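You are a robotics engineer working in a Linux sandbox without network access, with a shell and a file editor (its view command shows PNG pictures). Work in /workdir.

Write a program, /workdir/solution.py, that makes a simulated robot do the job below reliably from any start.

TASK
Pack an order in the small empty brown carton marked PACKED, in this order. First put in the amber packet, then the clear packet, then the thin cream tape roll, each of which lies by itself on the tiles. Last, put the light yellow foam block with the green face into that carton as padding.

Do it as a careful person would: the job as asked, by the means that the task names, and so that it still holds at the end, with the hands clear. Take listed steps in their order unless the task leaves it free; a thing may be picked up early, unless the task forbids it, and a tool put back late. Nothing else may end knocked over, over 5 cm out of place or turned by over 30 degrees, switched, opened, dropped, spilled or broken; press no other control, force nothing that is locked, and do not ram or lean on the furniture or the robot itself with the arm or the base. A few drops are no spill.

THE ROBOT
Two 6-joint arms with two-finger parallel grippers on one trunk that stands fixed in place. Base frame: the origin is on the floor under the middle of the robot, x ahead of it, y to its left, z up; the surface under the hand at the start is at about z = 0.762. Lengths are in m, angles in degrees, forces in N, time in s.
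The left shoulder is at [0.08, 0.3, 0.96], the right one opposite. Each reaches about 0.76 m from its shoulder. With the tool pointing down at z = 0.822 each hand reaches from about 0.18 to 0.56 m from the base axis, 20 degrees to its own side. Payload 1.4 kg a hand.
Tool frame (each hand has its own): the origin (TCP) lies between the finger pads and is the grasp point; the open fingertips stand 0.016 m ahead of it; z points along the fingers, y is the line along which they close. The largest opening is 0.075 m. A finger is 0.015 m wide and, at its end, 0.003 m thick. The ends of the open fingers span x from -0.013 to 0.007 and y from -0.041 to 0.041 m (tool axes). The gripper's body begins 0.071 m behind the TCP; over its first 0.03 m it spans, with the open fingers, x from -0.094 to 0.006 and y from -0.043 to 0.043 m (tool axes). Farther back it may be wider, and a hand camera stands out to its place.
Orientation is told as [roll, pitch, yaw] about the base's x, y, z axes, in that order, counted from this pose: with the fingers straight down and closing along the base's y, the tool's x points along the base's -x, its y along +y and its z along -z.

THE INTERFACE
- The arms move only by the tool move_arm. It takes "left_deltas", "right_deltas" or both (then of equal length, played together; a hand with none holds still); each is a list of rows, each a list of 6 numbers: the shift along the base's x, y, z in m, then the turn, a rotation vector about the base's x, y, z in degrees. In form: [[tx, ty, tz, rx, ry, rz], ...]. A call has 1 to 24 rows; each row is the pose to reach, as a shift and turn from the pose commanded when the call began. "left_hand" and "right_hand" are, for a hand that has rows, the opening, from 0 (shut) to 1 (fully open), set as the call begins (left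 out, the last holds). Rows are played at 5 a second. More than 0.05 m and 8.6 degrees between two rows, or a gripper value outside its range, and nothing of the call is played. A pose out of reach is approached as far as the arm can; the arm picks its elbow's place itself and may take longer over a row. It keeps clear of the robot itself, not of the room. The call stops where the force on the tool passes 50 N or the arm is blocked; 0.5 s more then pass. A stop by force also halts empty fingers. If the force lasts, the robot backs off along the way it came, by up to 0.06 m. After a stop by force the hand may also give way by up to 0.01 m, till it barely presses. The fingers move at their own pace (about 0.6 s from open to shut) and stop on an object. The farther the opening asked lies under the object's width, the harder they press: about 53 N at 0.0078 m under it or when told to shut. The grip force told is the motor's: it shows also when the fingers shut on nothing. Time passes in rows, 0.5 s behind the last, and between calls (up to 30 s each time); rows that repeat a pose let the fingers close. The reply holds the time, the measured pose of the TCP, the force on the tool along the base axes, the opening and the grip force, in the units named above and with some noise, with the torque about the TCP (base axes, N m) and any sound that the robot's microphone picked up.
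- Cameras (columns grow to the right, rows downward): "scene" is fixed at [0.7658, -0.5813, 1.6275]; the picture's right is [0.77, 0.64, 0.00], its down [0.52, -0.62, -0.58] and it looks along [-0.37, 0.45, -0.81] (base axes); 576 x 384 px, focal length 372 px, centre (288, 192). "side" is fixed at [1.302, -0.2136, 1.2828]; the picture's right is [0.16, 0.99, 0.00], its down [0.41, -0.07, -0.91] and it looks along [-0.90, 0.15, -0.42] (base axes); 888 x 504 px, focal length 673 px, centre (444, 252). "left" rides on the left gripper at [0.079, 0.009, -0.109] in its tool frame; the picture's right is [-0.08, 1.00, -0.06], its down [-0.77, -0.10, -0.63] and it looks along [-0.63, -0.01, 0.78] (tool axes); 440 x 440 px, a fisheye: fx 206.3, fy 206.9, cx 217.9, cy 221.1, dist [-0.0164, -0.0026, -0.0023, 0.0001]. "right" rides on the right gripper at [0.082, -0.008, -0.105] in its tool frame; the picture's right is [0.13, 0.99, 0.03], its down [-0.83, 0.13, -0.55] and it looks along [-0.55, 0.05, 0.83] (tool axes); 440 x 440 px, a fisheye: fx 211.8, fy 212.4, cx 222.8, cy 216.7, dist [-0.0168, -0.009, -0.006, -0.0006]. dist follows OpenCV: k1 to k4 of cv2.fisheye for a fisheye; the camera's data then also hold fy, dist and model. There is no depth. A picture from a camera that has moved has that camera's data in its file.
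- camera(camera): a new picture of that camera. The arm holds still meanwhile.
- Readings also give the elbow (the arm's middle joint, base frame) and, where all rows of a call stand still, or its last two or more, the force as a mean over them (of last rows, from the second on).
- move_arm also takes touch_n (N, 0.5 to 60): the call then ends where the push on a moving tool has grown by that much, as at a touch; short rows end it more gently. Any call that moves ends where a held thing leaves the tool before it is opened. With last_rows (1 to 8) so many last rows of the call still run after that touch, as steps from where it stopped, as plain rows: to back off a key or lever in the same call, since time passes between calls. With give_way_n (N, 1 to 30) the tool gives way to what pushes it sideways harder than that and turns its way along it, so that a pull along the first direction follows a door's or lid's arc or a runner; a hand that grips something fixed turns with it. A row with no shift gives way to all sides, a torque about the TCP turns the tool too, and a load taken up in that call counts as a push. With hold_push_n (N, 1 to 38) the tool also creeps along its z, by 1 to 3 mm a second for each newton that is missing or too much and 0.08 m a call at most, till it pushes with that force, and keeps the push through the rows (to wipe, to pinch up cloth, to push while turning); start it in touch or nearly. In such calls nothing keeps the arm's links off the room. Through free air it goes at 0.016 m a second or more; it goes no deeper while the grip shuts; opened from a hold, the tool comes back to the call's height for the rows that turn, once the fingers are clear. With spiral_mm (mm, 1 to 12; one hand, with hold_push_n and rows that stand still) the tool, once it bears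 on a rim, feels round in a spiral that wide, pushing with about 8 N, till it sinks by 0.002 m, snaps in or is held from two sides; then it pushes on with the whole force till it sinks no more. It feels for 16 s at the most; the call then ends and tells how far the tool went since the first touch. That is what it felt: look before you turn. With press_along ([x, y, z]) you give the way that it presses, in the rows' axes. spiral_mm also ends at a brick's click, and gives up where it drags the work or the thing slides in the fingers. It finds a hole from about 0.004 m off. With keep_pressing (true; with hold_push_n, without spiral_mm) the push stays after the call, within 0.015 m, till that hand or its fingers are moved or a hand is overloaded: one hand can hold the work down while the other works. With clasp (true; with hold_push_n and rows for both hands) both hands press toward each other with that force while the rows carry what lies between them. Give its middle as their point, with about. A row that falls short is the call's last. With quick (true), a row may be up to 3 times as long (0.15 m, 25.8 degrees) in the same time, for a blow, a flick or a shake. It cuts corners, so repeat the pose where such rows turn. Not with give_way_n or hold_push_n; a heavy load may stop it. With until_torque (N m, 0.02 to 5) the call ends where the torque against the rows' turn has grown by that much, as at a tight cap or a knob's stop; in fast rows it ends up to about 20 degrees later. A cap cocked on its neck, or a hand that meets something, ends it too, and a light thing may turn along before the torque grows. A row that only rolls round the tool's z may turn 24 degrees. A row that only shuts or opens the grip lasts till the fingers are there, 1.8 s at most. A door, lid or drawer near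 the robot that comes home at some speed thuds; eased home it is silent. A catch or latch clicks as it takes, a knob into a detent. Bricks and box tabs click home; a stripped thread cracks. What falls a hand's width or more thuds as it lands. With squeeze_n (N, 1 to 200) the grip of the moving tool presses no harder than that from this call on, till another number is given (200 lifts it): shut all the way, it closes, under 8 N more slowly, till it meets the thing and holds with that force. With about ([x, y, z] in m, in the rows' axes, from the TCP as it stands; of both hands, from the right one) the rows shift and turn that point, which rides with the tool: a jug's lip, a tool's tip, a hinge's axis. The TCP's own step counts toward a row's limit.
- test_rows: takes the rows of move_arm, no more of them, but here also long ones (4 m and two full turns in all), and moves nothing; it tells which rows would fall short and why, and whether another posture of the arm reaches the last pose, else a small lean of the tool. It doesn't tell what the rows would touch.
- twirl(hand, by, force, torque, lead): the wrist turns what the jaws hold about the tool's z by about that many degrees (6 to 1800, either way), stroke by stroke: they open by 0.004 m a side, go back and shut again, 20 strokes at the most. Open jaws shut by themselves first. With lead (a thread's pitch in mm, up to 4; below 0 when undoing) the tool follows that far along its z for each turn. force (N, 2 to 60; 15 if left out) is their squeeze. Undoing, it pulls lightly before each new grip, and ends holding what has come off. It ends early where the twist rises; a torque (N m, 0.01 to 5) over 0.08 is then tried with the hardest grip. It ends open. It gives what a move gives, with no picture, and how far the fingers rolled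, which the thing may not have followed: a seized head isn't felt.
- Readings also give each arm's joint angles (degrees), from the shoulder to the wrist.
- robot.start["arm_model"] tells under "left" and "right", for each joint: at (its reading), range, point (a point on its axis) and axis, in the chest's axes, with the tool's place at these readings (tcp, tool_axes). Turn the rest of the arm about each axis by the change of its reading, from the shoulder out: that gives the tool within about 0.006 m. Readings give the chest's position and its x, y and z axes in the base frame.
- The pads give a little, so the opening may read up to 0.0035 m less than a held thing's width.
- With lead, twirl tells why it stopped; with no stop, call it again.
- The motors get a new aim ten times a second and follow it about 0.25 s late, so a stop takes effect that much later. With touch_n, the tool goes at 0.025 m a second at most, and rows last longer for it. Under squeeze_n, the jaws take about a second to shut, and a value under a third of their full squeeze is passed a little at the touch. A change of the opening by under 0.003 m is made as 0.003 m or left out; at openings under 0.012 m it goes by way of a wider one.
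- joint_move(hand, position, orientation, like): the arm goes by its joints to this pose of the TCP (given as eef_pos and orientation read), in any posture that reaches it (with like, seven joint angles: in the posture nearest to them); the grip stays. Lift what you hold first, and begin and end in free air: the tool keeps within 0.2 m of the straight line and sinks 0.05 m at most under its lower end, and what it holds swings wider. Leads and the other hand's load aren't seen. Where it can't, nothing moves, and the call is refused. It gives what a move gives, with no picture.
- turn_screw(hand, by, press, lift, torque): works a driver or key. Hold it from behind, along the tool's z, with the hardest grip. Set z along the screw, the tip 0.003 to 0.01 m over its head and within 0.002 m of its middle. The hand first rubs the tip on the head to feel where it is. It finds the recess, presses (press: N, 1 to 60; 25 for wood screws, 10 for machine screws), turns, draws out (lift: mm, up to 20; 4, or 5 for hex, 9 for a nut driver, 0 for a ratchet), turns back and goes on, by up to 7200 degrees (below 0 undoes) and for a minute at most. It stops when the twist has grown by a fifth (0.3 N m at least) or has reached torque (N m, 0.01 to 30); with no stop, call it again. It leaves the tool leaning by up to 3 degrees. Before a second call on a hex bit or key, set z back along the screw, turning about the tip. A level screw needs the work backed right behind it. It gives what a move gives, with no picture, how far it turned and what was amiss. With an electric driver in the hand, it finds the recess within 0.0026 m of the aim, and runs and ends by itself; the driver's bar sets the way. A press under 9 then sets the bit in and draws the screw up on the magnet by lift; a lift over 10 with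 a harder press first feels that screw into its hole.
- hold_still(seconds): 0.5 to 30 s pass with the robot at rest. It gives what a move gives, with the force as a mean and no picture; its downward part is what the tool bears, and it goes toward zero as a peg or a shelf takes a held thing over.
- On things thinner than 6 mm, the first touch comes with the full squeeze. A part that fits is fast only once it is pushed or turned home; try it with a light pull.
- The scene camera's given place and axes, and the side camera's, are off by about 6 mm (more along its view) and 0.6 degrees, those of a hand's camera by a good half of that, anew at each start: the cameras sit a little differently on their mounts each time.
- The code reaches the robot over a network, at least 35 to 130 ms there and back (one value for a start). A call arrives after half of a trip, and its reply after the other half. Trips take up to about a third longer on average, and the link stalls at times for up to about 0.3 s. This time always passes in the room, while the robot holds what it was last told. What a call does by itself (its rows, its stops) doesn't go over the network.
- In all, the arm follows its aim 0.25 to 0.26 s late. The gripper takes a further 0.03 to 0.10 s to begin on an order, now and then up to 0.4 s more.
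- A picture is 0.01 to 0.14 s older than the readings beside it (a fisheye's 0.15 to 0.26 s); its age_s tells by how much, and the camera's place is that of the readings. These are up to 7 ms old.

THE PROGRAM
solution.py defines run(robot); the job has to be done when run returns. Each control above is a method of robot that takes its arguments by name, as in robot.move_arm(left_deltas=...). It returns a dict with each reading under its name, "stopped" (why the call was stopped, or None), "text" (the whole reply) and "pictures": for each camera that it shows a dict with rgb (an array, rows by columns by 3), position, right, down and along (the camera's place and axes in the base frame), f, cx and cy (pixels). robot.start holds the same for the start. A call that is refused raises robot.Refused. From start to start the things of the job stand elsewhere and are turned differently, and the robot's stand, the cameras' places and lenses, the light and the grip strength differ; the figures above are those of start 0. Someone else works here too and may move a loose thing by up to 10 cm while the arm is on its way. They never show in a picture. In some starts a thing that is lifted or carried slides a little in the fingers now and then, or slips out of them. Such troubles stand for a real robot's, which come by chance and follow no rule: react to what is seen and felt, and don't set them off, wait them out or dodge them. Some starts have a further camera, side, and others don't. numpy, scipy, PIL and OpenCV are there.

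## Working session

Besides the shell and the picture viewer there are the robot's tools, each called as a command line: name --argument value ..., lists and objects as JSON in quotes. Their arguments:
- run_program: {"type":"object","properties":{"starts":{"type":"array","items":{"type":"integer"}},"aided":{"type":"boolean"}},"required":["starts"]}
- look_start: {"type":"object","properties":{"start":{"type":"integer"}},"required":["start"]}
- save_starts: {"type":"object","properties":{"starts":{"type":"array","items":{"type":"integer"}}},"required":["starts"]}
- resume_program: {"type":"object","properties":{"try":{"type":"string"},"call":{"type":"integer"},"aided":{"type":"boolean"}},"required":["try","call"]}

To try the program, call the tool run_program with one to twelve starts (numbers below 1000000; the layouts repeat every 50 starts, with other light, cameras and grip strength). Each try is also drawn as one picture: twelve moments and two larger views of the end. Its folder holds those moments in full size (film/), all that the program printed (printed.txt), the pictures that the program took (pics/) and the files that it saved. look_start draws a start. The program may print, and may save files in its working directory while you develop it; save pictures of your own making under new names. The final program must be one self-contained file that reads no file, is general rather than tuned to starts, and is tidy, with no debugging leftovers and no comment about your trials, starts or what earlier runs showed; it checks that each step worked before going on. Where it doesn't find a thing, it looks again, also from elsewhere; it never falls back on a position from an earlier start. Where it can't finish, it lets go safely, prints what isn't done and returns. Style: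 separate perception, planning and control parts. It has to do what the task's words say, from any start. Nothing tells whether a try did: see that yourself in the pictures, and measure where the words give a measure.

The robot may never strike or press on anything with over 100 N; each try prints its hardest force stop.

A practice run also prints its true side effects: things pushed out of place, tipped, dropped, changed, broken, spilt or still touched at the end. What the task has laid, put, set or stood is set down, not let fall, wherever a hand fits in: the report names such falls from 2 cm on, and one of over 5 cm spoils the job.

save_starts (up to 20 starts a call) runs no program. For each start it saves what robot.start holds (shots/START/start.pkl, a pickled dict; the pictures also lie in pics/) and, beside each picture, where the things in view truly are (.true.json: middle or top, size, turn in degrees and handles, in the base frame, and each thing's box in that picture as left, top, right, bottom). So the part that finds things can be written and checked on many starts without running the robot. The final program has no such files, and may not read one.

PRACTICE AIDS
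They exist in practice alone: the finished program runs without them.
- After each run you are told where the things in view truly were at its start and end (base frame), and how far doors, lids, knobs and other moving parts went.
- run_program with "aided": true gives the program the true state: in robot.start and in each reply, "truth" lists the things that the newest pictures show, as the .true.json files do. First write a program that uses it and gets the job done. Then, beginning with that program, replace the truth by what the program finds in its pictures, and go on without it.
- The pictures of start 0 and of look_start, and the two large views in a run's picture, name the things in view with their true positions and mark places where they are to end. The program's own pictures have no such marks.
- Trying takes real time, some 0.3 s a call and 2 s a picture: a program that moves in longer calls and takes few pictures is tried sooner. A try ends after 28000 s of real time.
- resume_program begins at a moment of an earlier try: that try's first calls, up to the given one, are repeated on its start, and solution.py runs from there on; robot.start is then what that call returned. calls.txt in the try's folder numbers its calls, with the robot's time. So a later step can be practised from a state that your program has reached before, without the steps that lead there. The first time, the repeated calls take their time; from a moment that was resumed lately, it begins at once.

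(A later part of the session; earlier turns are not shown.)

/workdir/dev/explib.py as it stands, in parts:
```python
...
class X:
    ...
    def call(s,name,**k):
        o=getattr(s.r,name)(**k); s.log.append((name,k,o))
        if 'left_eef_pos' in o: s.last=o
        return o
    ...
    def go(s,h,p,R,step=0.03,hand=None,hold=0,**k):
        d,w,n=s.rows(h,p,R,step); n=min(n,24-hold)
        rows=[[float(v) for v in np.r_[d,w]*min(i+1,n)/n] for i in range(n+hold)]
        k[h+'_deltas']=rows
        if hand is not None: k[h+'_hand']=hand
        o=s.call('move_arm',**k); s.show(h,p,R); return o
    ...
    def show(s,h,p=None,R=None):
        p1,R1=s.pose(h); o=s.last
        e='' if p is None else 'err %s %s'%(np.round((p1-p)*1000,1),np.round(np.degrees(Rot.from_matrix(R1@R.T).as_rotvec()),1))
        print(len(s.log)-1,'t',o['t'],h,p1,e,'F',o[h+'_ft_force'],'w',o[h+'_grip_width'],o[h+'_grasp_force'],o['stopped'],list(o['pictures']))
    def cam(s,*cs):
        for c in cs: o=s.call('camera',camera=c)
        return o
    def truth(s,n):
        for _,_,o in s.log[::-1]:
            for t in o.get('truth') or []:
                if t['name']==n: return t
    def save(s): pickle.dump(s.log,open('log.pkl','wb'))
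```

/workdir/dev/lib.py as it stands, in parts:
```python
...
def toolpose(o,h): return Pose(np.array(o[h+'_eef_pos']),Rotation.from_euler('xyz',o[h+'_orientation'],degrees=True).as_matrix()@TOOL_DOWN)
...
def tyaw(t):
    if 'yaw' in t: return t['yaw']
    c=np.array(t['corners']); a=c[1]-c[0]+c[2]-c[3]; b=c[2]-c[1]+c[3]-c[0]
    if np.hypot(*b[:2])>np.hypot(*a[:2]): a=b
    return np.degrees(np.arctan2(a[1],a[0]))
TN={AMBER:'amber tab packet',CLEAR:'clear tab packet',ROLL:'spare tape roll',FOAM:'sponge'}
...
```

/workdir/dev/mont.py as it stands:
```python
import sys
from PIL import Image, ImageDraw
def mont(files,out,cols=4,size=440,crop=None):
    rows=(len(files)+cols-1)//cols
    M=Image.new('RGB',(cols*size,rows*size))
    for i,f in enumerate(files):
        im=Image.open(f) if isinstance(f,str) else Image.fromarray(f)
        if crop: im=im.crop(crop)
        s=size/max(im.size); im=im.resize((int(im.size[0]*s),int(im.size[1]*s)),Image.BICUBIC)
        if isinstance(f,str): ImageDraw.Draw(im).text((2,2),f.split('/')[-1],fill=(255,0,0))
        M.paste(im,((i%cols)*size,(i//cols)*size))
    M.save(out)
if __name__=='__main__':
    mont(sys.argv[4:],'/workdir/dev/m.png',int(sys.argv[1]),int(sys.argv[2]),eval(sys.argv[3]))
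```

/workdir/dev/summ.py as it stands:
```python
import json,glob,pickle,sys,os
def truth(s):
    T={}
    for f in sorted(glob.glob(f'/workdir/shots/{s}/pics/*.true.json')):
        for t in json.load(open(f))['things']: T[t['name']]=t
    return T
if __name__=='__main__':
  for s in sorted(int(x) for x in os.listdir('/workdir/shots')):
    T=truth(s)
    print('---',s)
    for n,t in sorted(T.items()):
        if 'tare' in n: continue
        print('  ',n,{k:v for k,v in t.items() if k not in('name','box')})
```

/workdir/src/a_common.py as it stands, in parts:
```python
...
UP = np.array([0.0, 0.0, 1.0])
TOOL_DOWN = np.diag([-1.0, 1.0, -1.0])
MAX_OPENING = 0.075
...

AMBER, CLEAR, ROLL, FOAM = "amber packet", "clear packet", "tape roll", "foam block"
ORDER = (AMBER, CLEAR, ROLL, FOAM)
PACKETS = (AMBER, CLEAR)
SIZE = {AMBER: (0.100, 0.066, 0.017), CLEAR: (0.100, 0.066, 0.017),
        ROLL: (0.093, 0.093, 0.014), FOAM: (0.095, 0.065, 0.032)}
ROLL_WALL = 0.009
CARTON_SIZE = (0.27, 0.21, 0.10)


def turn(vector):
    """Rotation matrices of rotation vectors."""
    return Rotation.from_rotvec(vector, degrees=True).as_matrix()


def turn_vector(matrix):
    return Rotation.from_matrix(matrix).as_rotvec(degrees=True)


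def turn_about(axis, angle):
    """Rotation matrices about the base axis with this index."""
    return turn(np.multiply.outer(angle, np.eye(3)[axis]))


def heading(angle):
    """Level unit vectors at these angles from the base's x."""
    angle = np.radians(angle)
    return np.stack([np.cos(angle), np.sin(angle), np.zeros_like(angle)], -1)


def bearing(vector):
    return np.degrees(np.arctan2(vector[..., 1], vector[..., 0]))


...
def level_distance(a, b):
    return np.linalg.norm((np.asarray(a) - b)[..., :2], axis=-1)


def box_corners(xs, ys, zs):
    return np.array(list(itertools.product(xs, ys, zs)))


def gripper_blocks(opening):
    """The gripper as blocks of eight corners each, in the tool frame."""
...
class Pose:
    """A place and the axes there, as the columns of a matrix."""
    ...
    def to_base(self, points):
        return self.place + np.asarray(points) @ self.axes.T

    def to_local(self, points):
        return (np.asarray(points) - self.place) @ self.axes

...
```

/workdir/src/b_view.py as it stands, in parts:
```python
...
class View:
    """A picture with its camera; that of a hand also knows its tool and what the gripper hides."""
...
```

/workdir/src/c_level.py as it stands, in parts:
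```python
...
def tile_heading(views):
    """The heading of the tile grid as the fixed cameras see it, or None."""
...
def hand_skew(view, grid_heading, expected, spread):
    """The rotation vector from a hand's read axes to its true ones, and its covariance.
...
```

View /workdir/dev/m.png

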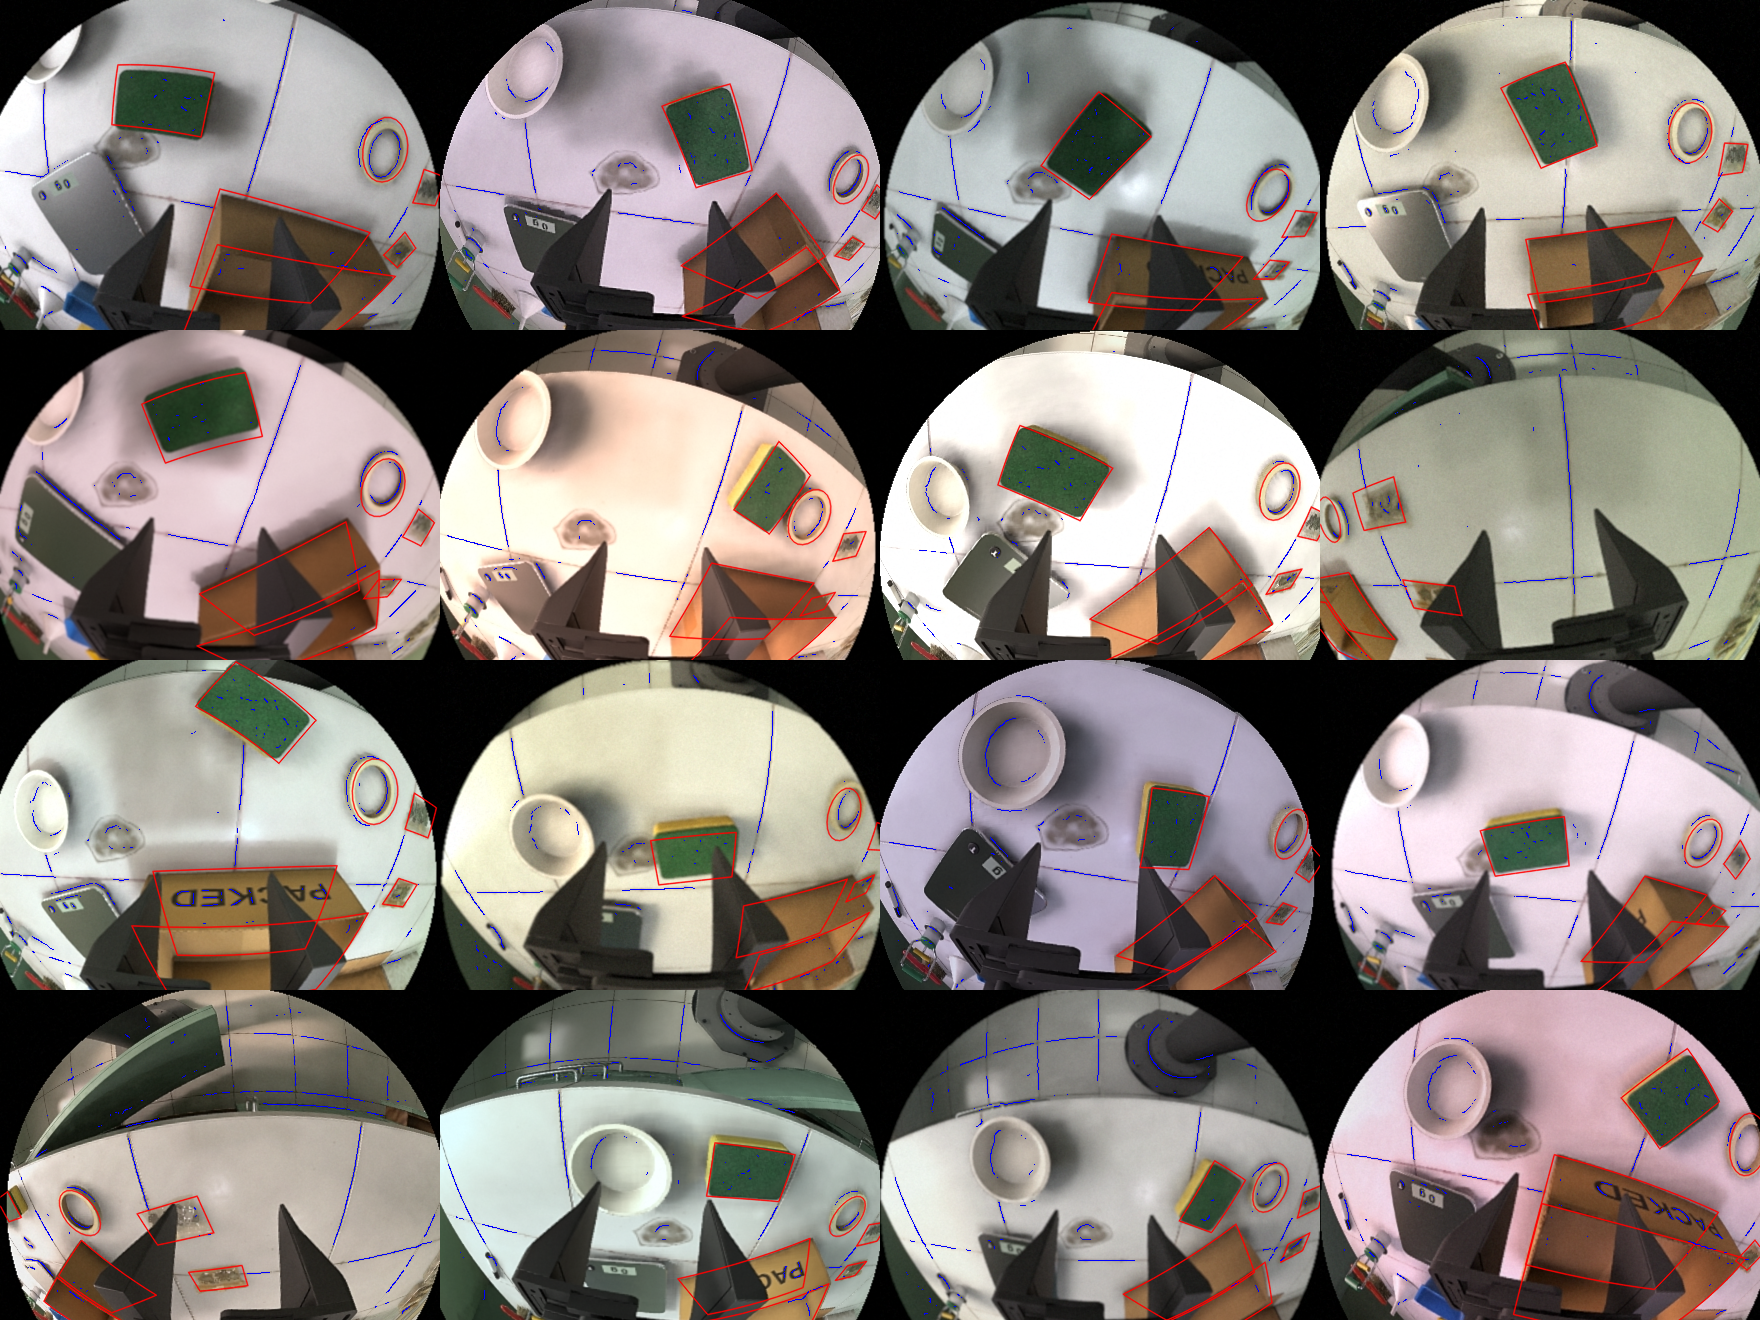

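```bash
cd /workdir/dev; cat > t_skew.py <<'E'
from lib import *
for r in sys.argv[1:]:
    L=pickle.load(open(r+'/log.pkl','rb')); last=None
    yaw=tile_heading([View(L[0][2]['pictures'][c]) for c in('scene','side')]); print(r)
    for name,k,o in L:
        if 'left_eef_pos' in o: last=o
        for h in HANDS:
            if h in o['pictures']:
                t=toolpose(last,h); v=View(o['pictures'][h],t,last[h+'_grip_width'])
                e,C=hand_skew(v,yaw,np.zeros(3),np.eye(3)*16)
                q=np.array(last[h+'_joint angles']); az=q[0]*(-1 if h=='left' else 1)
                print(h[0],np.round(q[[0,1,3,4,5,6]]).astype(int),'arm',e@turn_about(2,az),'tool',e@t.axes,'sd %.1f'%np.sqrt(np.diag(C)).max())
E
python3 t_skew.py ../runs/002_start0 ../runs/003_start3
```

```text
../runs/002_start0
l [ 0 27 93 60 90  0] arm [-0.8 -1.4  5.6] tool [ 0.8 -1.4 -5.6] sd 0.5
r [ 0 27 93 60 90  0] arm [-0.2 -1.8  1. ] tool [ 0.2 -1.8 -1. ] sd 0.9
l [ 31  38  72  70  90 -47] arm [ 0.  -1.6  5.8] tool [-1.2 -1.1 -5.8] sd 1.4
l [ 31  41  80  59  90 -47] arm [-2.  -0.2  4.6] tool [ 1.1 -1.6 -4.6] sd 2.9
l [ 31  44  85  52  90 -47] arm [-2.8  0.4  3.4] tool [ 2.2 -1.8 -3.4] sd 2.7
l [ 31  47  86  47  90 -47] arm [-4.8  1.   1.2] tool [ 4.1 -2.8 -1.3] sd 2.6
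l [ 31  47  86  46  90 -46] arm [-3.1  0.   3.2] tool [ 2.1 -2.1 -3.3] sd 2.6
l [ 31  40  77  64  90 -46] arm [-0.2 -1.3  5.6] tool [-0.7 -1.  -5.6] sd 0.8
l [ 31  40  76  65  90 -46] arm [-2.3 -0.   4.4] tool [ 1.6 -1.7 -4.4] sd 3.0
../runs/003_start3
l [ 0 27 93 60 91  0] arm [ 1.8  0.  -2.6] tool [-1.8 -0.   2.6] sd 0.7
r [ 0 27 93 60 91  0] arm [0.4 1.2 2.2] tool [-0.4  1.2 -2.2] sd 1.0
l [ 42  34  99  48  90 -38] arm [ 0.1 -0.1 -3.6] tool [-0.2 -0.   3.6] sd 1.0
l [ 42  32  96  54  90 -38] arm [ 2.5 -0.1 -2.6] tool [-2.1  1.5  2.5] sd 1.0
l [ 42  31  95  56  90 -38] arm [ 2.4 -0.5 -2.4] tool [-2.2  1.1  2.3] sd 1.6
l [ 31  45  81  45  94 -79] arm [ 3.4  2.  -2.8] tool [1.2 3.2 3.5] sd 3.3
l [ 31  42  76  53  94 -79] arm [ 8.4  5.  -3.2] tool [3.1 8.6 4.7] sd 1.3
l [ 31  42  75  55  94 -79] arm [ 4.4  1.7 -2.6] tool [0.7 4.1 3.3] sd 1.1
r [ 47  28 108  44  90 -23] arm [2.4 0.6 0.6] tool [-2.5 -0.4 -0.6] sd 0.9
r [ 47  26 106  50  90 -23] arm [-0.5  6.4  4.4] tool [-2.   6.1 -4.4] sd 2.0
r [ 47  24 105  52  90 -23] arm [-0.2  1.7  2.4] tool [-0.4  1.7 -2.4] sd 1.4
r [ -6  14 129  37  90 -94] arm [2.1 0.8 3.4] tool [-0.7 -2.2 -3.4] sd 1.3
r [ -6  10 126  45  90 -93] arm [4.4 0.7 2.6] tool [-0.4 -4.3 -2.7] sd 2.6
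r [ -6   8 125  48  90 -93] arm [ 3.9 -1.2  0.6] tool [ 1.4 -3.9 -0.7] sd 1.4
l [ 1 25 91 64 91  0] arm [ 1.4  0.2 -2.8] tool [-1.4  0.1  2.8] sd 0.7
```

```bash
cd /workdir/src; cat >> a_common.py <<'E'
def outline_distance(flat, size):
    """Signed distance of level points from a rectangle of this size around the origin."""
    over = np.abs(flat) - np.asarray(size[:2]) / 2
    x, y = over[..., 0], over[..., 1]
    return np.hypot(np.maximum(x, 0), np.maximum(y, 0)) + np.minimum(np.maximum(x, y), 0)


@dataclass(frozen=True, eq=False)
class Thing:
    """Something that stands upright with the middle of its foot at place; yaw is its length's heading."""
    name: str
    place: np.ndarray
    yaw: float
    size: tuple
    score: float = 0.0

    @property
    def pose(self):
        return Pose(self.place, turn_about(2, self.yaw))

    @property
    def top(self):
        return self.place[2] + self.size[2]

    def corners(self, margin=0.0):
        return self.pose.to_base(box_corners((-1, 1), (-1, 1), (0, 1)) * (np.multiply(self.size, (0.5, 0.5, 1)) + margin))

    def outside(self, points):
        """Signed level distance of points from the outline."""
        flat = self.pose.to_local(points)[..., :2]
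        if self.name == ROLL:
            return np.linalg.norm(flat, axis=-1) - self.size[0] / 2
        return outline_distance(flat, self.size)

    def beside(self, points):
        """Level distance of points from the material: of the roll and the carton, that is the wall."""
        outside = self.outside(points)
        wall = {ROLL: ROLL_WALL, CARTON: CARTON_WALL}.get(self.name, np.inf)
        return np.maximum(outside, -outside - wall)

    def distance(self, points):
        beside, above = self.beside(points), points[..., 2] - self.top
        return np.hypot(np.maximum(beside, 0), np.maximum(above, 0)) + np.minimum(np.maximum(beside, above), 0)


E
python3 - <<'E'
s=open('a_common.py').read()
s=s.replace('''AMBER, CLEAR, ROLL, FOAM = "amber packet", "clear packet", "tape roll", "foam block"''','''AMBER, CLEAR, ROLL, FOAM, CARTON = "amber packet", "clear packet", "tape roll", "foam block", "carton"''')
s=s.replace('''CARTON_SIZE = (0.27, 0.21, 0.10)''','''CARTON_SIZE = (0.27, 0.21, 0.10)
CARTON_WALL = 0.004''')
open('a_common.py','w').write(s)
E
cat > m_plan.py <<'E'
# ======================================================================================
# Planning
# ======================================================================================

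# ---- The arm's kinematics. Its angles: azimuth, shoulder, elbow, wrist pitch, wrist side, roll ----

ARM_FOOT = {"left": np.array([0.06, 0.3, 0.96]), "right": np.array([0.06, -0.3, 0.96])}
SHOULDER_OFFSET, UPPER_ARM, FOREARM, WRIST_LINK = 0.02, 0.264, 0.2523, 0.074
STRAIGHT_ELBOW = 13.75
WRIST_IN_TOOL = np.array([-0.044, 0.0, -0.1663])
ANGLE_RANGE = np.array([[-120, -40, 30, -84, -60, -114], [120, 110, 165, 85, 60, 114]])


def arm_pose(hand, angles):
    """The TCP's places and the tool's axes at these arm angles."""
    azimuth, shoulder, elbow, pitch, side, roll = np.moveaxis(np.asarray(angles, float), -1, 0)
    slopes = np.radians(np.stack([shoulder, shoulder + elbow - STRAIGHT_ELBOW, shoulder + elbow + pitch], -1))
    links = np.array([UPPER_ARM, FOREARM, WRIST_LINK])
    out, up = SHOULDER_OFFSET + np.sin(slopes) @ links, np.cos(slopes) @ links
    axes = tool_axes(azimuth, 180 - shoulder - elbow - pitch, side, roll)
    wrist = ARM_FOOT[hand] + heading(azimuth) * out[..., None] + UP * up[..., None]
    return wrist - axes @ WRIST_IN_TOOL, axes


def tool_axes(azimuth, lean, side, roll):
    """Axes of a tool that leans outward along the azimuth, then sideways, and is then rolled."""
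    return turn_about(2, azimuth) @ turn_about(1, -lean) @ turn_about(0, side) @ turn_about(2, roll) @ TOOL_DOWN


def arm_angles(hand, places, axes):
    """The arm angles for these tool poses; out of reach, the elbow comes out straight."""
    wrist = places + axes @ WRIST_IN_TOOL - ARM_FOOT[hand]
    azimuth = bearing(wrist)
    local = turn_about(2, -azimuth) @ axes @ TOOL_DOWN
    slope = np.pi + np.arctan2(local[..., 0, 2], local[..., 2, 2])
    side = -np.arcsin(np.clip(local[..., 1, 2], -1, 1))
    roll = np.arctan2(local[..., 1, 0], local[..., 1, 1])
    out = np.linalg.norm(wrist[..., :2], axis=-1) - SHOULDER_OFFSET - WRIST_LINK * np.sin(slope)
    up = wrist[..., 2] - WRIST_LINK * np.cos(slope)
    bend = np.arccos(np.clip((out ** 2 + up ** 2 - UPPER_ARM ** 2 - FOREARM ** 2) / (2 * UPPER_ARM * FOREARM), -1, 1))
    shoulder = np.arctan2(out, up) - np.arctan2(FOREARM * np.sin(bend), UPPER_ARM + FOREARM * np.cos(bend))
    elbow = bend + np.radians(STRAIGHT_ELBOW)
    return np.stack([azimuth, *np.degrees([shoulder, elbow, slope - shoulder - elbow, side, roll])], -1)


def joint_room(hand, places, axes):
    """Degrees left to the nearest end of a joint's working range; below zero, out of reach."""
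    angles = arm_angles(hand, places, axes)
    return np.minimum(angles - ANGLE_RANGE[0], ANGLE_RANGE[1] - angles).min(-1)


def arm_spine(hand, tool):
    """The arm's foot, shoulder, elbow, wrist motors and TCP."""
    azimuth, shoulder, elbow, pitch = arm_angles(hand, tool.place, tool.axes)[:4]
    points = [ARM_FOOT[hand] - 0.06 * UP, ARM_FOOT[hand] + SHOULDER_OFFSET * heading(azimuth)]
    slopes = np.radians([shoulder, shoulder + elbow - STRAIGHT_ELBOW, shoulder + elbow + pitch])
    for length, slope in zip((UPPER_ARM, FOREARM, WRIST_LINK, 0.06), (*slopes, slopes[2] - np.pi / 2)):
        points.append(points[-1] + length * (np.sin(slope) * heading(azimuth) + np.cos(slope) * UP))
    return np.array(points + [tool.to_base([-0.04, 0, -0.07]), tool.to_base([0, 0, -0.03])])


# ---- Room for the hand ----

def edge_samples(corners, spacing=0.012):
    """Points along the twelve edges of a block."""
    edges = [(i, i | bit) for i in range(8) for bit in (1, 2, 4) if not i & bit]
    points = [np.linspace(corners[i], corners[j], 2 + int(np.linalg.norm(corners[j] - corners[i]) / spacing))
              for i, j in edges]
    return np.unique(np.concatenate(points).round(4), axis=0)


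def hand_points(opening):
    """Points on the gripper, the camera with its stalk, and the wrist, in the tool frame."""
    camera = box_corners((0.070, 0.106), (-0.022, 0.022), (-0.100, -0.135))
    wrist = box_corners((-0.084, -0.004), (-0.040, 0.040), (-0.205, -0.275))
    stalk = np.linspace([-0.01, 0, -0.12], [0.07, 0, -0.115], 8)
    return np.concatenate([edge_samples(block) for block in gripper_blocks(opening) + [camera, wrist]] + [stalk])


def carried(points, places, axes):
    """Points of the tool frame in the base frame, for each of several tool poses."""
    return places[:, None] + points @ axes.transpose(0, 2, 1)


def room(points, things):
    """For each set of points, its least distance from the things."""
    return np.min([thing.distance(points).min(-1) for thing in things] + [np.ones(len(points))], 0)


def shortfall(value, wanted):
    """Zero where the value is as large as wanted, growing to one where it is zero."""
    return (np.maximum(wanted - value, 0) / wanted) ** 2


@dataclass(frozen=True, eq=False)
class Load:
    """A held thing in the tool frame, and the opening that lets it go."""
    name: str
    pose: Pose
    size: tuple
    release: float

    def points(self):
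        if self.name == ROLL:
            rim = heading(np.arange(0.0, 360, 15)) * self.size[0] / 2
            return self.pose.to_base(np.concatenate([rim, rim + UP * self.size[2]]))
        return self.pose.to_base(edge_samples(Thing(self.name, np.zeros(3), 0.0, self.size).corners()))

    def middle(self):
        return self.pose.to_base(UP * self.size[2] / 2)

    def put_down(self, tool, z):
        """The thing as it would lie at height z, let go at this tool pose."""
        place = np.append(tool.to_base(self.middle())[:2], z)
        return Thing(self.name, place, bearing(tool.axes @ self.pose.axes[:, 0]), self.size)


def load_of(thing, grip):
    """How the thing sits in the hand once the fingers have shut on it at this pose."""
    place, axes = grip.to_local(thing.place), grip.axes.T @ thing.pose.axes
    place[1] = np.sign(place[1]) * (thing.size[0] - ROLL_WALL) / 2 if thing.name == ROLL else 0.0
    release = {ROLL: 0.030, FOAM: MAX_OPENING}.get(thing.name, 0.045)
    return Load(thing.name, Pose(place, axes), thing.size, release)


# ---- Paths, each as the TCP's places and the tool's axes ----

def straight_path(start, goal, step=0.03):
    change = turn_vector(goal.axes @ start.axes.T)
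    count = 1 + int(max(np.linalg.norm(goal.place - start.place) / step, np.linalg.norm(change) / 6))
    share = np.linspace(0, 1, count + 1)[1:, None]
    return start.place + share * (goal.place - start.place), turn(share * change) @ start.axes


def raised(hand, pose, z):
    """The pose lifted to height z, leaning outward or drawn in as far as the arm then needs."""
    if pose.place[2] >= z:
        return pose
    azimuth = bearing(pose.place - ARM_FOOT[hand])
    lean, draw = np.array(list(itertools.product(np.arange(0.0, 46, 3), np.arange(0, 0.1, 0.01)))).T
    places = np.append(pose.place[:2], z) - draw[:, None] * heading(azimuth)
    axes = turn(lean[:, None] * heading(azimuth - 90)) @ pose.axes
    best = np.argmin(lean + 1000 * draw + 30 * np.maximum(1 - joint_room(hand, places, axes), 0))
    return Pose(places[best], axes[best])


def swing_path(hand, start, goal):
    """The path on which all joints turn evenly."""
    first, last = (arm_angles(hand, pose.place, pose.axes) for pose in (start, goal))
    for count in itertools.count(1):
        places, axes = arm_pose(hand, np.linspace(first, last, count + 1))
        turns = turn_vector(axes[1:] @ axes[:-1].transpose(0, 2, 1))
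        if np.linalg.norm(np.diff(places, axis=0), axis=1).max() < 0.03 and np.linalg.norm(turns, axis=1).max() < 7.5:
            return places[1:], axes[1:]


def travel_path(hand, start, goal, points, things, table):
    """Up, across and down: the lowest such path on which the points keep clear of things and table."""
    options = []
    for height in (0.10, 0.13, 0.16, 0.19, 0.22, 0.26):
        first, last = raised(hand, start, table + height), raised(hand, goal, table + height)
        legs = [straight_path(start, first, 0.02), swing_path(hand, first, last), straight_path(last, goal, 0.02)]
        across = carried(points, *legs[1])
        gap = min(room(across, things).min(), across[..., 2].min() - table - 0.04)
        options.append((min(gap, 0.025) - 0.01 * height, tuple(np.concatenate(part) for part in zip(*legs))))
    return max(options, key=lambda option: option[0])[1]


# ---- Poses to look from ----

def rest_pose(hand):
    """High up and turned outward, out of the other hand's way."""
    azimuth = 28.0 * np.sign(ARM_FOOT[hand][1])
    return Pose(ARM_FOOT[hand] + 0.28 * heading(azimuth) + 0.06 * UP, tool_axes(azimuth, 15.0, 0.0, 0.0))


def lookout_pose(hand, target, height=0.24):
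    """A pose at this height over the target, from which the hand's camera sees it past the fingers."""
    azimuth, distance = bearing(target - ARM_FOOT[hand]), level_distance(target, ARM_FOOT[hand])
    reach = np.clip(distance - 0.06, 0.27, 0.50)
    lean = np.clip(np.degrees(np.arctan2(distance - reach + 0.11, height + 0.07)) - 12, 10, 40)
    place = np.append((ARM_FOOT[hand] + reach * heading(azimuth))[:2], target[2] + height)
    return Pose(place, tool_axes(azimuth, lean, 0.0, 0.0))


# ---- Grips ----

HOVER = 0.055


@dataclass(frozen=True, eq=False)
class Grip:
    pose: Pose
    opening: float
    cost: float


def grip_spots(thing):
    """Where and at which yaw the fingers could take the thing, how poor each way is, and the opening."""
    if thing.name == ROLL:
        yaw, side = np.array(list(itertools.product(np.arange(0.0, 360, 10), (-1, 1)))).T
        places = thing.place + side[:, None] * heading(yaw + 90) * ((thing.size[0] - ROLL_WALL) / 2 - 0.003)
        return places, yaw, np.zeros(len(yaw)), 0.036
    skews = (0, -10, 10, -20, 20, -30, 30) if thing.name in PACKETS else (0,)
    flip, skew, along = box_corners((0.0, 180.0), skews, (0, -0.008, 0.008, -0.016, 0.016, -0.024, 0.024)).T
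    places = thing.place + along[:, None] * heading(thing.yaw)
    return places, thing.yaw + flip + skew, (skew / 20) ** 2 + (along / 0.014) ** 2, MAX_OPENING


def plan_grips(hand, thing, carton, neighbours, like=None):
    """The grips that this hand can make on the thing, best first; with like, near that pose's axes."""
    places, yaw, cost, opening = grip_spots(thing)
    spot, pitch, roll = box_corners(range(len(yaw)), np.arange(-15.0, 31, 7.5), (0, -4, 4, -8, 8, -13, 13, -20, 20)).T
    spot = spot.astype(int)
    axes = tool_axes(yaw[spot], pitch, roll, 0.0)
    points = hand_points(opening)
    over_foot = max(thing.size[2] - 0.026, 0.0) - (axes[:, 2] @ points.T).min(-1)
    middle = thing.size[2] / 2
    places = places[spot] + UP * middle + axes[:, :, 2] * ((over_foot - middle) / axes[:, 2, 2])[:, None]
    spare = np.minimum(joint_room(hand, places, axes), joint_room(hand, places + HOVER * UP, axes) + 2)
    cost = cost[spot] + (pitch / 20) ** 2 + (roll / 5) ** 2 + shortfall(spare, 12)
    if like is not None:
        cost += np.linalg.norm(turn_vector(axes @ like.axes.T), axis=-1) / 40
    best = np.argsort(np.where(spare > 0, cost, np.inf))[:min(np.sum(spare > 0), 1200)]
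    places, axes, cost = places[best], axes[best], cost[best]
    if not len(best):
        return []
    hull = carried(points, places, axes)
    to_carton, to_others = room(hull, [carton]), room(hull[:, points[:, 2] > -0.06], neighbours)
    cost = cost + 12 * shortfall(to_carton, 0.025) + 4 * shortfall(to_others, 0.012)
    return [Grip(Pose(places[i], axes[i]), opening, cost[i]) for i in np.argsort(cost) if to_carton[i] > 0.005]


# ---- Set-downs ----

@dataclass(frozen=True, eq=False)
class SetDown:
    """The hand comes from entry to pose, where the thing meets what it is to lie on at height rest."""
    entry: Pose
    pose: Pose
    rest: float
    cost: float


def ground_height(points, floor, things):
    """Height of what lies under the points."""
    return np.max([np.where(thing.beside(points) < 0.003, thing.top, floor) for thing in things]
                  + [np.full(points.shape[:-1], floor)], 0)


def plan_entry(hand, pose, points, carton, z):
    """The pose, with all points above height z, from which the hand best comes straight to this pose."""
    sideways = heading(bearing(pose.place - ARM_FOOT[hand]) - 90)
    best = None, -1.0
    for lean, slant in itertools.product((0.0, 8.0, 16.0), (0.0, 0.5, 1.0)):
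        axes = turn(lean * sideways) @ pose.axes
        rise = max(z - pose.place[2] - (points @ axes[2]).min(), 0.04)
        entry = Pose(pose.place + rise * ((1 - slant) * UP + slant * axes[:, 2] / axes[2, 2]), axes)
        path = straight_path(pose, entry, 0.015)
        gap = min(room(carried(points, *path), [carton]).min(), 0.03)
        if joint_room(hand, *path).min() > -2 and gap > best[1] + 0.002:
            best = entry, gap
    return best


def plan_set_down(hand, load, spots, spot_costs, carton, things, clear_height):
    """The best way for this hand to set its load down on one of the spots, or None."""
    leans = box_corners(np.arange(0.0, 50, 6), (0, -12, 12, -24, 24), np.arange(-112.0, 113, 14))
    spot, which = (index.ravel() for index in np.indices((len(spots), len(leans))))
    axes = tool_axes(bearing(spots - ARM_FOOT[hand])[spot], *leans[which].T)
    gripper, held = hand_points(load.release), load.points()
    firm = held if load.name not in PACKETS else load.middle() + (held - load.middle()) * (0.5, 0.3, 1)
    bearers = np.concatenate([gripper[gripper[:, 2] > -0.052][::2], gripper[gripper[:, 2] > 0.015], firm])
    places = spots[spot] - axes @ load.middle()
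    places[:, 2] = spots[spot, 2] - (axes[:, 2] @ bearers.T).min(-1)
    tilt = np.degrees(np.arccos(np.clip(axes[:, 2] @ load.pose.axes[:, 2], -1, 1)))
    spare = joint_room(hand, places, axes)
    cost = spot_costs[spot] + (tilt / (35 if load.name in PACKETS else 20)) ** 2 + shortfall(spare, 8) / 2
    keep = np.flatnonzero(spare > 0)
    keep = keep[room(carried(gripper[::12], places[keep], axes[keep]), [carton]) > 0.006]
    keep = keep[np.argsort(cost[keep])]

    options = []
    for batch in np.array_split(keep, 1 + len(keep) // 500):
        if not len(batch) or (len(options) >= 30 and options[29][0] < cost[batch[0]]):
            break
        place, turned, floor = places[batch], axes[batch], spots[0, 2]
        under = carried(bearers, place, turned)
        ground = ground_height(under, floor, things)
        place[:, 2] += (ground - under[..., 2]).max(-1)
        rest = ground[:, -len(firm):].mean(-1)
        drop = place[:, 2] + turned[:, 2] @ load.middle() - load.size[2] / 2 - rest
        gap = np.minimum(room(carried(gripper, place, turned), [carton]),
                         room(carried(held, place, turned), [carton]) + 0.004)
        total = cost[batch] + 12 * shortfall(gap, 0.028) + (drop / 0.015) ** 2 + (ground.max(-1) - floor) / 0.02
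        options += [(total[i], Pose(place[i], turned[i]), rest[i], gap[i]) for i in np.flatnonzero(gap > 0.006)]
        options = sorted(options, key=lambda option: option[0])[:60]

    plans = []
    for total, pose, rest, gap in options:
        if plans and total > min(plan.cost for plan in plans):
            break
        entry, entry_gap = plan_entry(hand, pose, np.concatenate([gripper, firm]), carton, clear_height)
        if entry_gap > 0.005:
            plans.append(SetDown(entry, pose, rest, total + 12 * max(shortfall(entry_gap, 0.028) - shortfall(gap, 0.028), 0)))
    return min(plans, key=lambda plan: plan.cost, default=None)


def plan_packing(hand, load, carton, packed):
    """The best way for this hand to set its load down in the carton, or None."""
    along, across = (np.linspace(0.045 - side / 2, side / 2 - 0.045, count) for side, count in zip(carton.size, (13, 9)))
    spots = carton.pose.to_base(box_corners(along, across, (CARTON_WALL,)))
    return plan_set_down(hand, load, spots, np.zeros(len(spots)), carton, packed, carton.top + 0.025)


E
cd ../dev; cat >> lib.py <<'E'
def truethings(T):
    c=T['dispatch carton']; z0=c['foot_top_z'][0]
    o={CARTON:Thing(CARTON,np.r_[c['centre'][:2],z0],c['yaw'],CARTON_SIZE)}
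    for n in ORDER:
        if TN[n] in T: t=T[TN[n]]; o[n]=Thing(n,np.r_[t['centre'][:2],z0],tyaw(t),SIZE[n])
    return o
E
cat > t_plan.py <<'E'
from lib import *
for s in range(20):
    W=truethings(truth(s)); C=W[CARTON]; packed=[]; o=f'{s:2d} '; t0=time.time()
    for i,n in enumerate(ORDER):
        o+=' |'+n[0]
        L=None
        for h in (HANDS if n in PACKETS else ['right']):
            G=plan_grips(h,W[n],C,[W[m] for m in ORDER[i+1:]])
            if G: L=load_of(W[n],G[0].pose)
            o+=' '+h[0].upper()+(' g%.1f'%G[0].cost if G else ' g--')
            if L is None: continue
            P=plan_packing(h,L,C,packed)
            if P:
                gap=room(carried(hand_points(L.release),P.pose.place[None],P.pose.axes[None]),[C])[0]
                o+=' p%.1f/%d/%d'%(P.cost,np.degrees(np.arccos(-P.pose.axes[2,2])),gap*1000)
            else: o+=' p--'
        if P and L: packed.append(L.put_down(P.pose,P.rest))
    print(o,'%.0fs'%(time.time()-t0))
E
python3 t_plan.py
```

```text
 0  |a L g1.0 p-- R g-- p0.8/23/24 |c L g0.0 p-- R g1.2 p1.9/23/25 |t R g0.0 p3.3/26/29 |f R g0.0 p4.9/26/27 3s
 1  |a L g0.4 p2.2/30/18 R g-- p1.6/26/20 |c L g0.0 p2.8/36/25 R g2.5 p1.8/37/21 |t R g0.0 p5.4/32/22 |f R g0.0 p7.8/30/23 3s
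 2  |a L g0.0 p6.7/49/12 R g-- p1.9/26/21 |c L g0.0 p5.3/48/19 R g1.8 p3.2/36/20 |t R g0.0 p5.4/26/24 |f R g1.0 p4.2/32/26 2s
 3  |a L g0.0 p4.3/36/15 R g2.9 p0.8/33/22 |c L g0.0 p4.0/42/20 R g0.0 p0.6/12/22 |t R g0.0 p1.1/0/32 |f R g0.0 p1.7/0/33 5s
 4  |a L g0.1 p1.8/36/29 R g-- p0.5/17/26 |c L g0.0 p2.5/29/24 R g1.6 p1.6/21/23 |t R g0.0 p2.3/16/23 |f R g0.0 p3.0/12/28 4s
 5  |a L g0.0 p5.5/42/13 R g20.6 p1.0/33/26 |c L g0.0 p5.2/42/19 R g1.1 p1.1/26/25 |t R g0.0 p3.6/16/24 |f R g0.0 p4.4/18/37 4s
 6  |a L g0.0 p-- R g3.6 p0.9/26/26 |c L g0.0 p-- R g0.1 p1.2/17/19 |t R g0.0 p2.6/12/22 |f R g0.0 p3.8/12/24 3s
 7  |a L g0.6 p3.3/36/19 R g-- p0.2/26/36 |c L g0.0 p4.2/37/16 R g0.6 p1.3/21/23 |t R g0.0 p3.1/6/32 |f R g0.0 p3.7/6/20 4s
 8  |a L g0.8 p2.1/36/23 R g-- p0.3/21/29 |c L g0.2 p2.8/37/21 R g1.5 p1.6/32/23 |t R g0.0 p2.3/16/24 |f R g0.0 p3.3/17/25 3s
 9  |a L g0.4 p7.5/49/13 R g25.3 p0.9/35/25 |c L g0.0 p6.0/42/16 R g1.0 p1.1/26/26 |t R g0.0 p3.5/16/32 |f R g0.0 p3.2/12/27 4s
10  |a L g0.1 p-- R g4.6 p0.9/29/26 |c L g0.0 p-- R g0.0 p0.8/0/36 |t R g0.0 p2.1/0/28 |f R g0.0 p2.0/0/25 5s
11  |a L g0.3 p3.3/36/23 R g-- p3.4/37/18 |c L g0.0 p3.2/36/22 R g3.0 p2.7/36/22 |t R g0.0 p10.1/37/24 |f R g0.0 p10.8/43/30 2s
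12  |a L g0.1 p2.4/29/21 R g-- p0.8/23/29 |c L g0.0 p2.8/30/22 R g1.4 p1.5/21/26 |t R g0.0 p3.3/16/27 |f R g0.0 p4.6/23/32 3s
13  |a L g0.4 p2.1/30/21 R g-- p1.1/23/24 |c L g0.0 p2.1/23/23 R g1.0 p1.4/21/23 |t R g0.0 p2.8/16/24 |f R g0.0 p4.3/17/20 3s
14  |a L g1.5 p7.9/48/17 R g-- p2.6/36/20 |c L g0.0 p6.5/48/17 R g-- p3.5/43/25 |t R g0.0 p7.8/36/21 |f R g0.0 p8.4/43/25 2s
15  |a L g0.0 p4.2/37/16 R g-- p1.2/23/23 |c L g0.0 p3.3/36/26 R g3.1 p1.3/36/26 |t R g0.0 p5.8/33/22 |f R g1.5 p3.8/26/27 3s
16  |a L g0.0 p3.7/37/17 R g12.0 p0.9/33/24 |c L g0.0 p3.8/42/21 R g0.1 p1.0/6/26 |t R g0.0 p2.3/0/31 |f R g0.9 p2.9/12/29 5s
17  |a L g0.0 p0.9/17/24 R g-- p0.3/12/28 |c L g0.0 p1.9/23/28 R g1.3 p0.4/32/24 |t R g0.0 p1.0/0/29 |f R g0.9 p1.6/16/28 5s
18  |a L g0.0 p2.3/36/30 R g6.3 p0.9/26/26 |c L g0.0 p3.1/32/17 R g0.1 p1.1/12/31 |t R g0.0 p3.0/12/25 |f R g0.0 p2.6/12/25 4s
19  |a L g0.0 p4.7/37/15 R g19.7 p1.0/36/27 |c L g0.0 p4.7/36/16 R g1.1 p1.0/26/26 |t R g0.0 p2.8/6/28 |f R g0.1 p2.9/17/43 4s
```

```bash
cd /workdir/dev; cat > e3.py <<'E'
def run(robot):
    x=X(robot)
    try: body(x,robot)
    finally: x.save()
def swing(x,h,goal):
    P,A=swing_path(h,Pose(*x.pose(h)),goal); p0,R0=x.pose(h)
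    for i in range(0,len(P),20):
        rows=np.c_[P[i:i+20]-p0,turn_vector(A[i:i+20]@R0.T)]
        x.call('move_arm',**{h+'_deltas':rows.tolist()+[rows[-1].tolist()]})
        p0,R0=P[i:i+20][-1],A[i:i+20][-1]
    x.show(h,goal.place,goal.axes)
def body(x,robot):
    for h in HANDS: swing(x,h,rest_pose(h)); x.cam(h)
    x.cam('scene')
    for h in HANDS:
        sg=-1 if h=='left' else 1
        for n in ('dispatch carton','amber tab packet' if h=='left' else 'sponge','spare tape roll'):
            c=np.array(x.truth(n)['centre']); c[2]=0.76
            swing(x,h,lookout_pose(h,c)); x.cam(h)
        for az,r,z,lean,side,roll in [(20,.3,.98,0,0,0),(20,.3,.98,0,0,90),(20,.3,.98,0,0,-90),(20,.46,.94,0,0,-90),(20,.44,.94,0,0,0),(20,.46,.94,0,0,90),(20,.6,.98,35,0,90),(20,.58,.98,35,0,0),(20,.6,.98,35,0,-90),(20,.45,.98,15,20,0),(20,.45,.98,15,-20,0)]:
            az*=sg
            swing(x,h,Pose(np.r_[(ARM_FOOT[h]+r*heading(float(az)))[:2],z],tool_axes(float(az),float(lean),float(side),float(roll)))); x.cam(h)
        swing(x,h,rest_pose(h)); x.cam(h)
E
cat ../src/a_common.py ../src/m_plan.py explib.py e3.py > ../solution.py; echo 'print=lambda *a,**k: __builtins__["print"](*a,file=open("out.txt","a"),**k) if isinstance(__builtins__,dict) else __builtins__.print(*a,file=open("out.txt","a"),**k)' >> ../solution.py
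```

```text
(no output)
```

run_program --starts '[10,11,6]' --aided true

```text
start 10: the program ran to its end; ended at 100 s after 68 calls; force stops 0; side effects: none; picture: runs/004_start10/film.png
truly, at the start (base frame, m): amber tab packet middle [0.537, 0.089, 0.764], turned -103.0 degrees; dispatch carton middle [0.57, -0.259, 0.806], turned -90.0 degrees; clear tab packet middle [0.363, 0.063, 0.764], turned -95.0 degrees; spare tape roll middle [0.342, -0.089, 0.763], turned -114.0 degrees; sponge middle [0.269, -0.257, 0.772]; white counting dish middle [0.343, -0.532, 0.771], turned -83.0 degrees; kitchen scale middle [0.589, -0.535, 0.765], turned -79.0 degrees; kitchen scale tare button middle [0.52, -0.607, 0.775], slid to -0.0 (shut 0.0, open 0.002)
truly, at the end (base frame, m): amber tab packet middle [0.537, 0.089, 0.764], turned -103.0 degrees; dispatch carton middle [0.57, -0.259, 0.806], turned -90.0 degrees; clear tab packet middle [0.363, 0.063, 0.764], turned -95.0 degrees; spare tape roll middle [0.342, -0.089, 0.763], turned -114.0 degrees; sponge middle [0.269, -0.257, 0.772]; white counting dish middle [0.343, -0.532, 0.771], turned -83.0 degrees; kitchen scale middle [0.589, -0.535, 0.765], turned -79.0 degrees
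truly, parts that move: kitchen scale tare button slides from 0 (shut) to 2 (open) mm: -0 at the start, -0 to -0 on the way, -0 at the end; carton flap turns from 0 (shut) to 80 (open) degrees: -0.1 at the start, -0.1 to -0.1 on the way, -0.1 at the end

start 11: the program ran to its end; ended at 104 s after 67 calls; force stops 0; side effects: none; picture: runs/004_start11/film.png
truly, at the start (base frame, m): amber tab packet middle [0.566, 0.201, 0.775], turned -78.0 degrees; dispatch carton middle [0.661, -0.008, 0.816], turned 100.0 degrees; clear tab packet middle [0.415, 0.18, 0.775], turned -88.0 degrees; spare tape roll middle [0.386, -0.013, 0.773], turned -83.0 degrees; sponge middle [0.455, -0.259, 0.783]; white counting dish middle [0.419, -0.437, 0.782], turned -102.0 degrees; kitchen scale tare button middle [0.562, -0.469, 0.786], slid to -0.0 (shut 0.0, open 0.002); kitchen scale middle [0.652, -0.436, 0.776], turned -102.0 degrees; yellow magnet release bar middle [0.704, -0.598, 0.863], slid to -0.0 (shut 0.0, open 0.032); hand magnet middle [0.704, -0.598, 0.847], turned -36.0 degrees
truly, at the end (base frame, m): amber tab packet middle [0.566, 0.201, 0.775], turned -78.0 degrees; dispatch carton middle [0.661, -0.008, 0.816], turned 100.0 degrees; clear tab packet middle [0.415, 0.18, 0.775], turned -88.0 degrees; spare tape roll middle [0.386, -0.013, 0.773], turned -83.0 degrees; sponge middle [0.455, -0.259, 0.783]; white counting dish middle [0.419, -0.437, 0.782], turned -102.0 degrees; kitchen scale tare button middle [0.562, -0.469, 0.786], slid to -0.0 (shut 0.0, open 0.002); kitchen scale middle [0.652, -0.436, 0.776], turned -102.0 degrees
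truly, parts that move: kitchen scale tare button slides from 0 (shut) to 2 (open) mm: -0 at the start, -0 to -0 on the way, -0 at the end; yellow magnet release bar slides from 0 (shut) to 32 (open) mm: -0 at the start, -0 to -0 on the way, -0 at the end; carton flap turns from 0 (shut) to 80 (open) degrees: -0.1 at the start, -0.1 to -0.1 on the way, -0.1 at the end

start 6: the program ran to its end; ended at 100 s after 68 calls; force stops 0; side effects: none; picture: runs/004_start6/film.png
truly, at the start (base frame, m): amber tab packet middle [0.52, 0.105, 0.765], turned -112.0 degrees; dispatch carton middle [0.629, -0.175, 0.806], turned 94.0 degrees; clear tab packet middle [0.378, 0.079, 0.765], turned -81.0 degrees; spare tape roll middle [0.351, -0.078, 0.763], turned -77.0 degrees; sponge middle [0.344, -0.279, 0.772]; white counting dish middle [0.293, -0.465, 0.772], turned -101.0 degrees; kitchen scale middle [0.526, -0.527, 0.765], turned -92.0 degrees; kitchen scale tare button middle [0.44, -0.579, 0.774], slid to -0.0 (shut 0.0, open 0.002)
truly, at the end (base frame, m): amber tab packet middle [0.52, 0.105, 0.765], turned -112.0 degrees; dispatch carton middle [0.629, -0.175, 0.806], turned 94.0 degrees; clear tab packet middle [0.378, 0.079, 0.765], turned -81.0 degrees; spare tape roll middle [0.351, -0.078, 0.763], turned -77.0 degrees; sponge middle [0.344, -0.279, 0.772]; white counting dish middle [0.293, -0.465, 0.772], turned -101.0 degrees; kitchen scale tare button middle [0.44, -0.579, 0.774], slid to -0.0 (shut 0.0, open 0.002); kitchen scale middle [0.526, -0.527, 0.765], turned -92.0 degrees
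truly, parts that move: kitchen scale tare button slides from 0 (shut) to 2 (open) mm: -0 at the start, -0 to -0 on the way, -0 at the end; carton flap turns from 0 (shut) to 80 (open) degrees: -0.1 at the start, -0.1 to -0.1 on the way, -0.1 at the end
```

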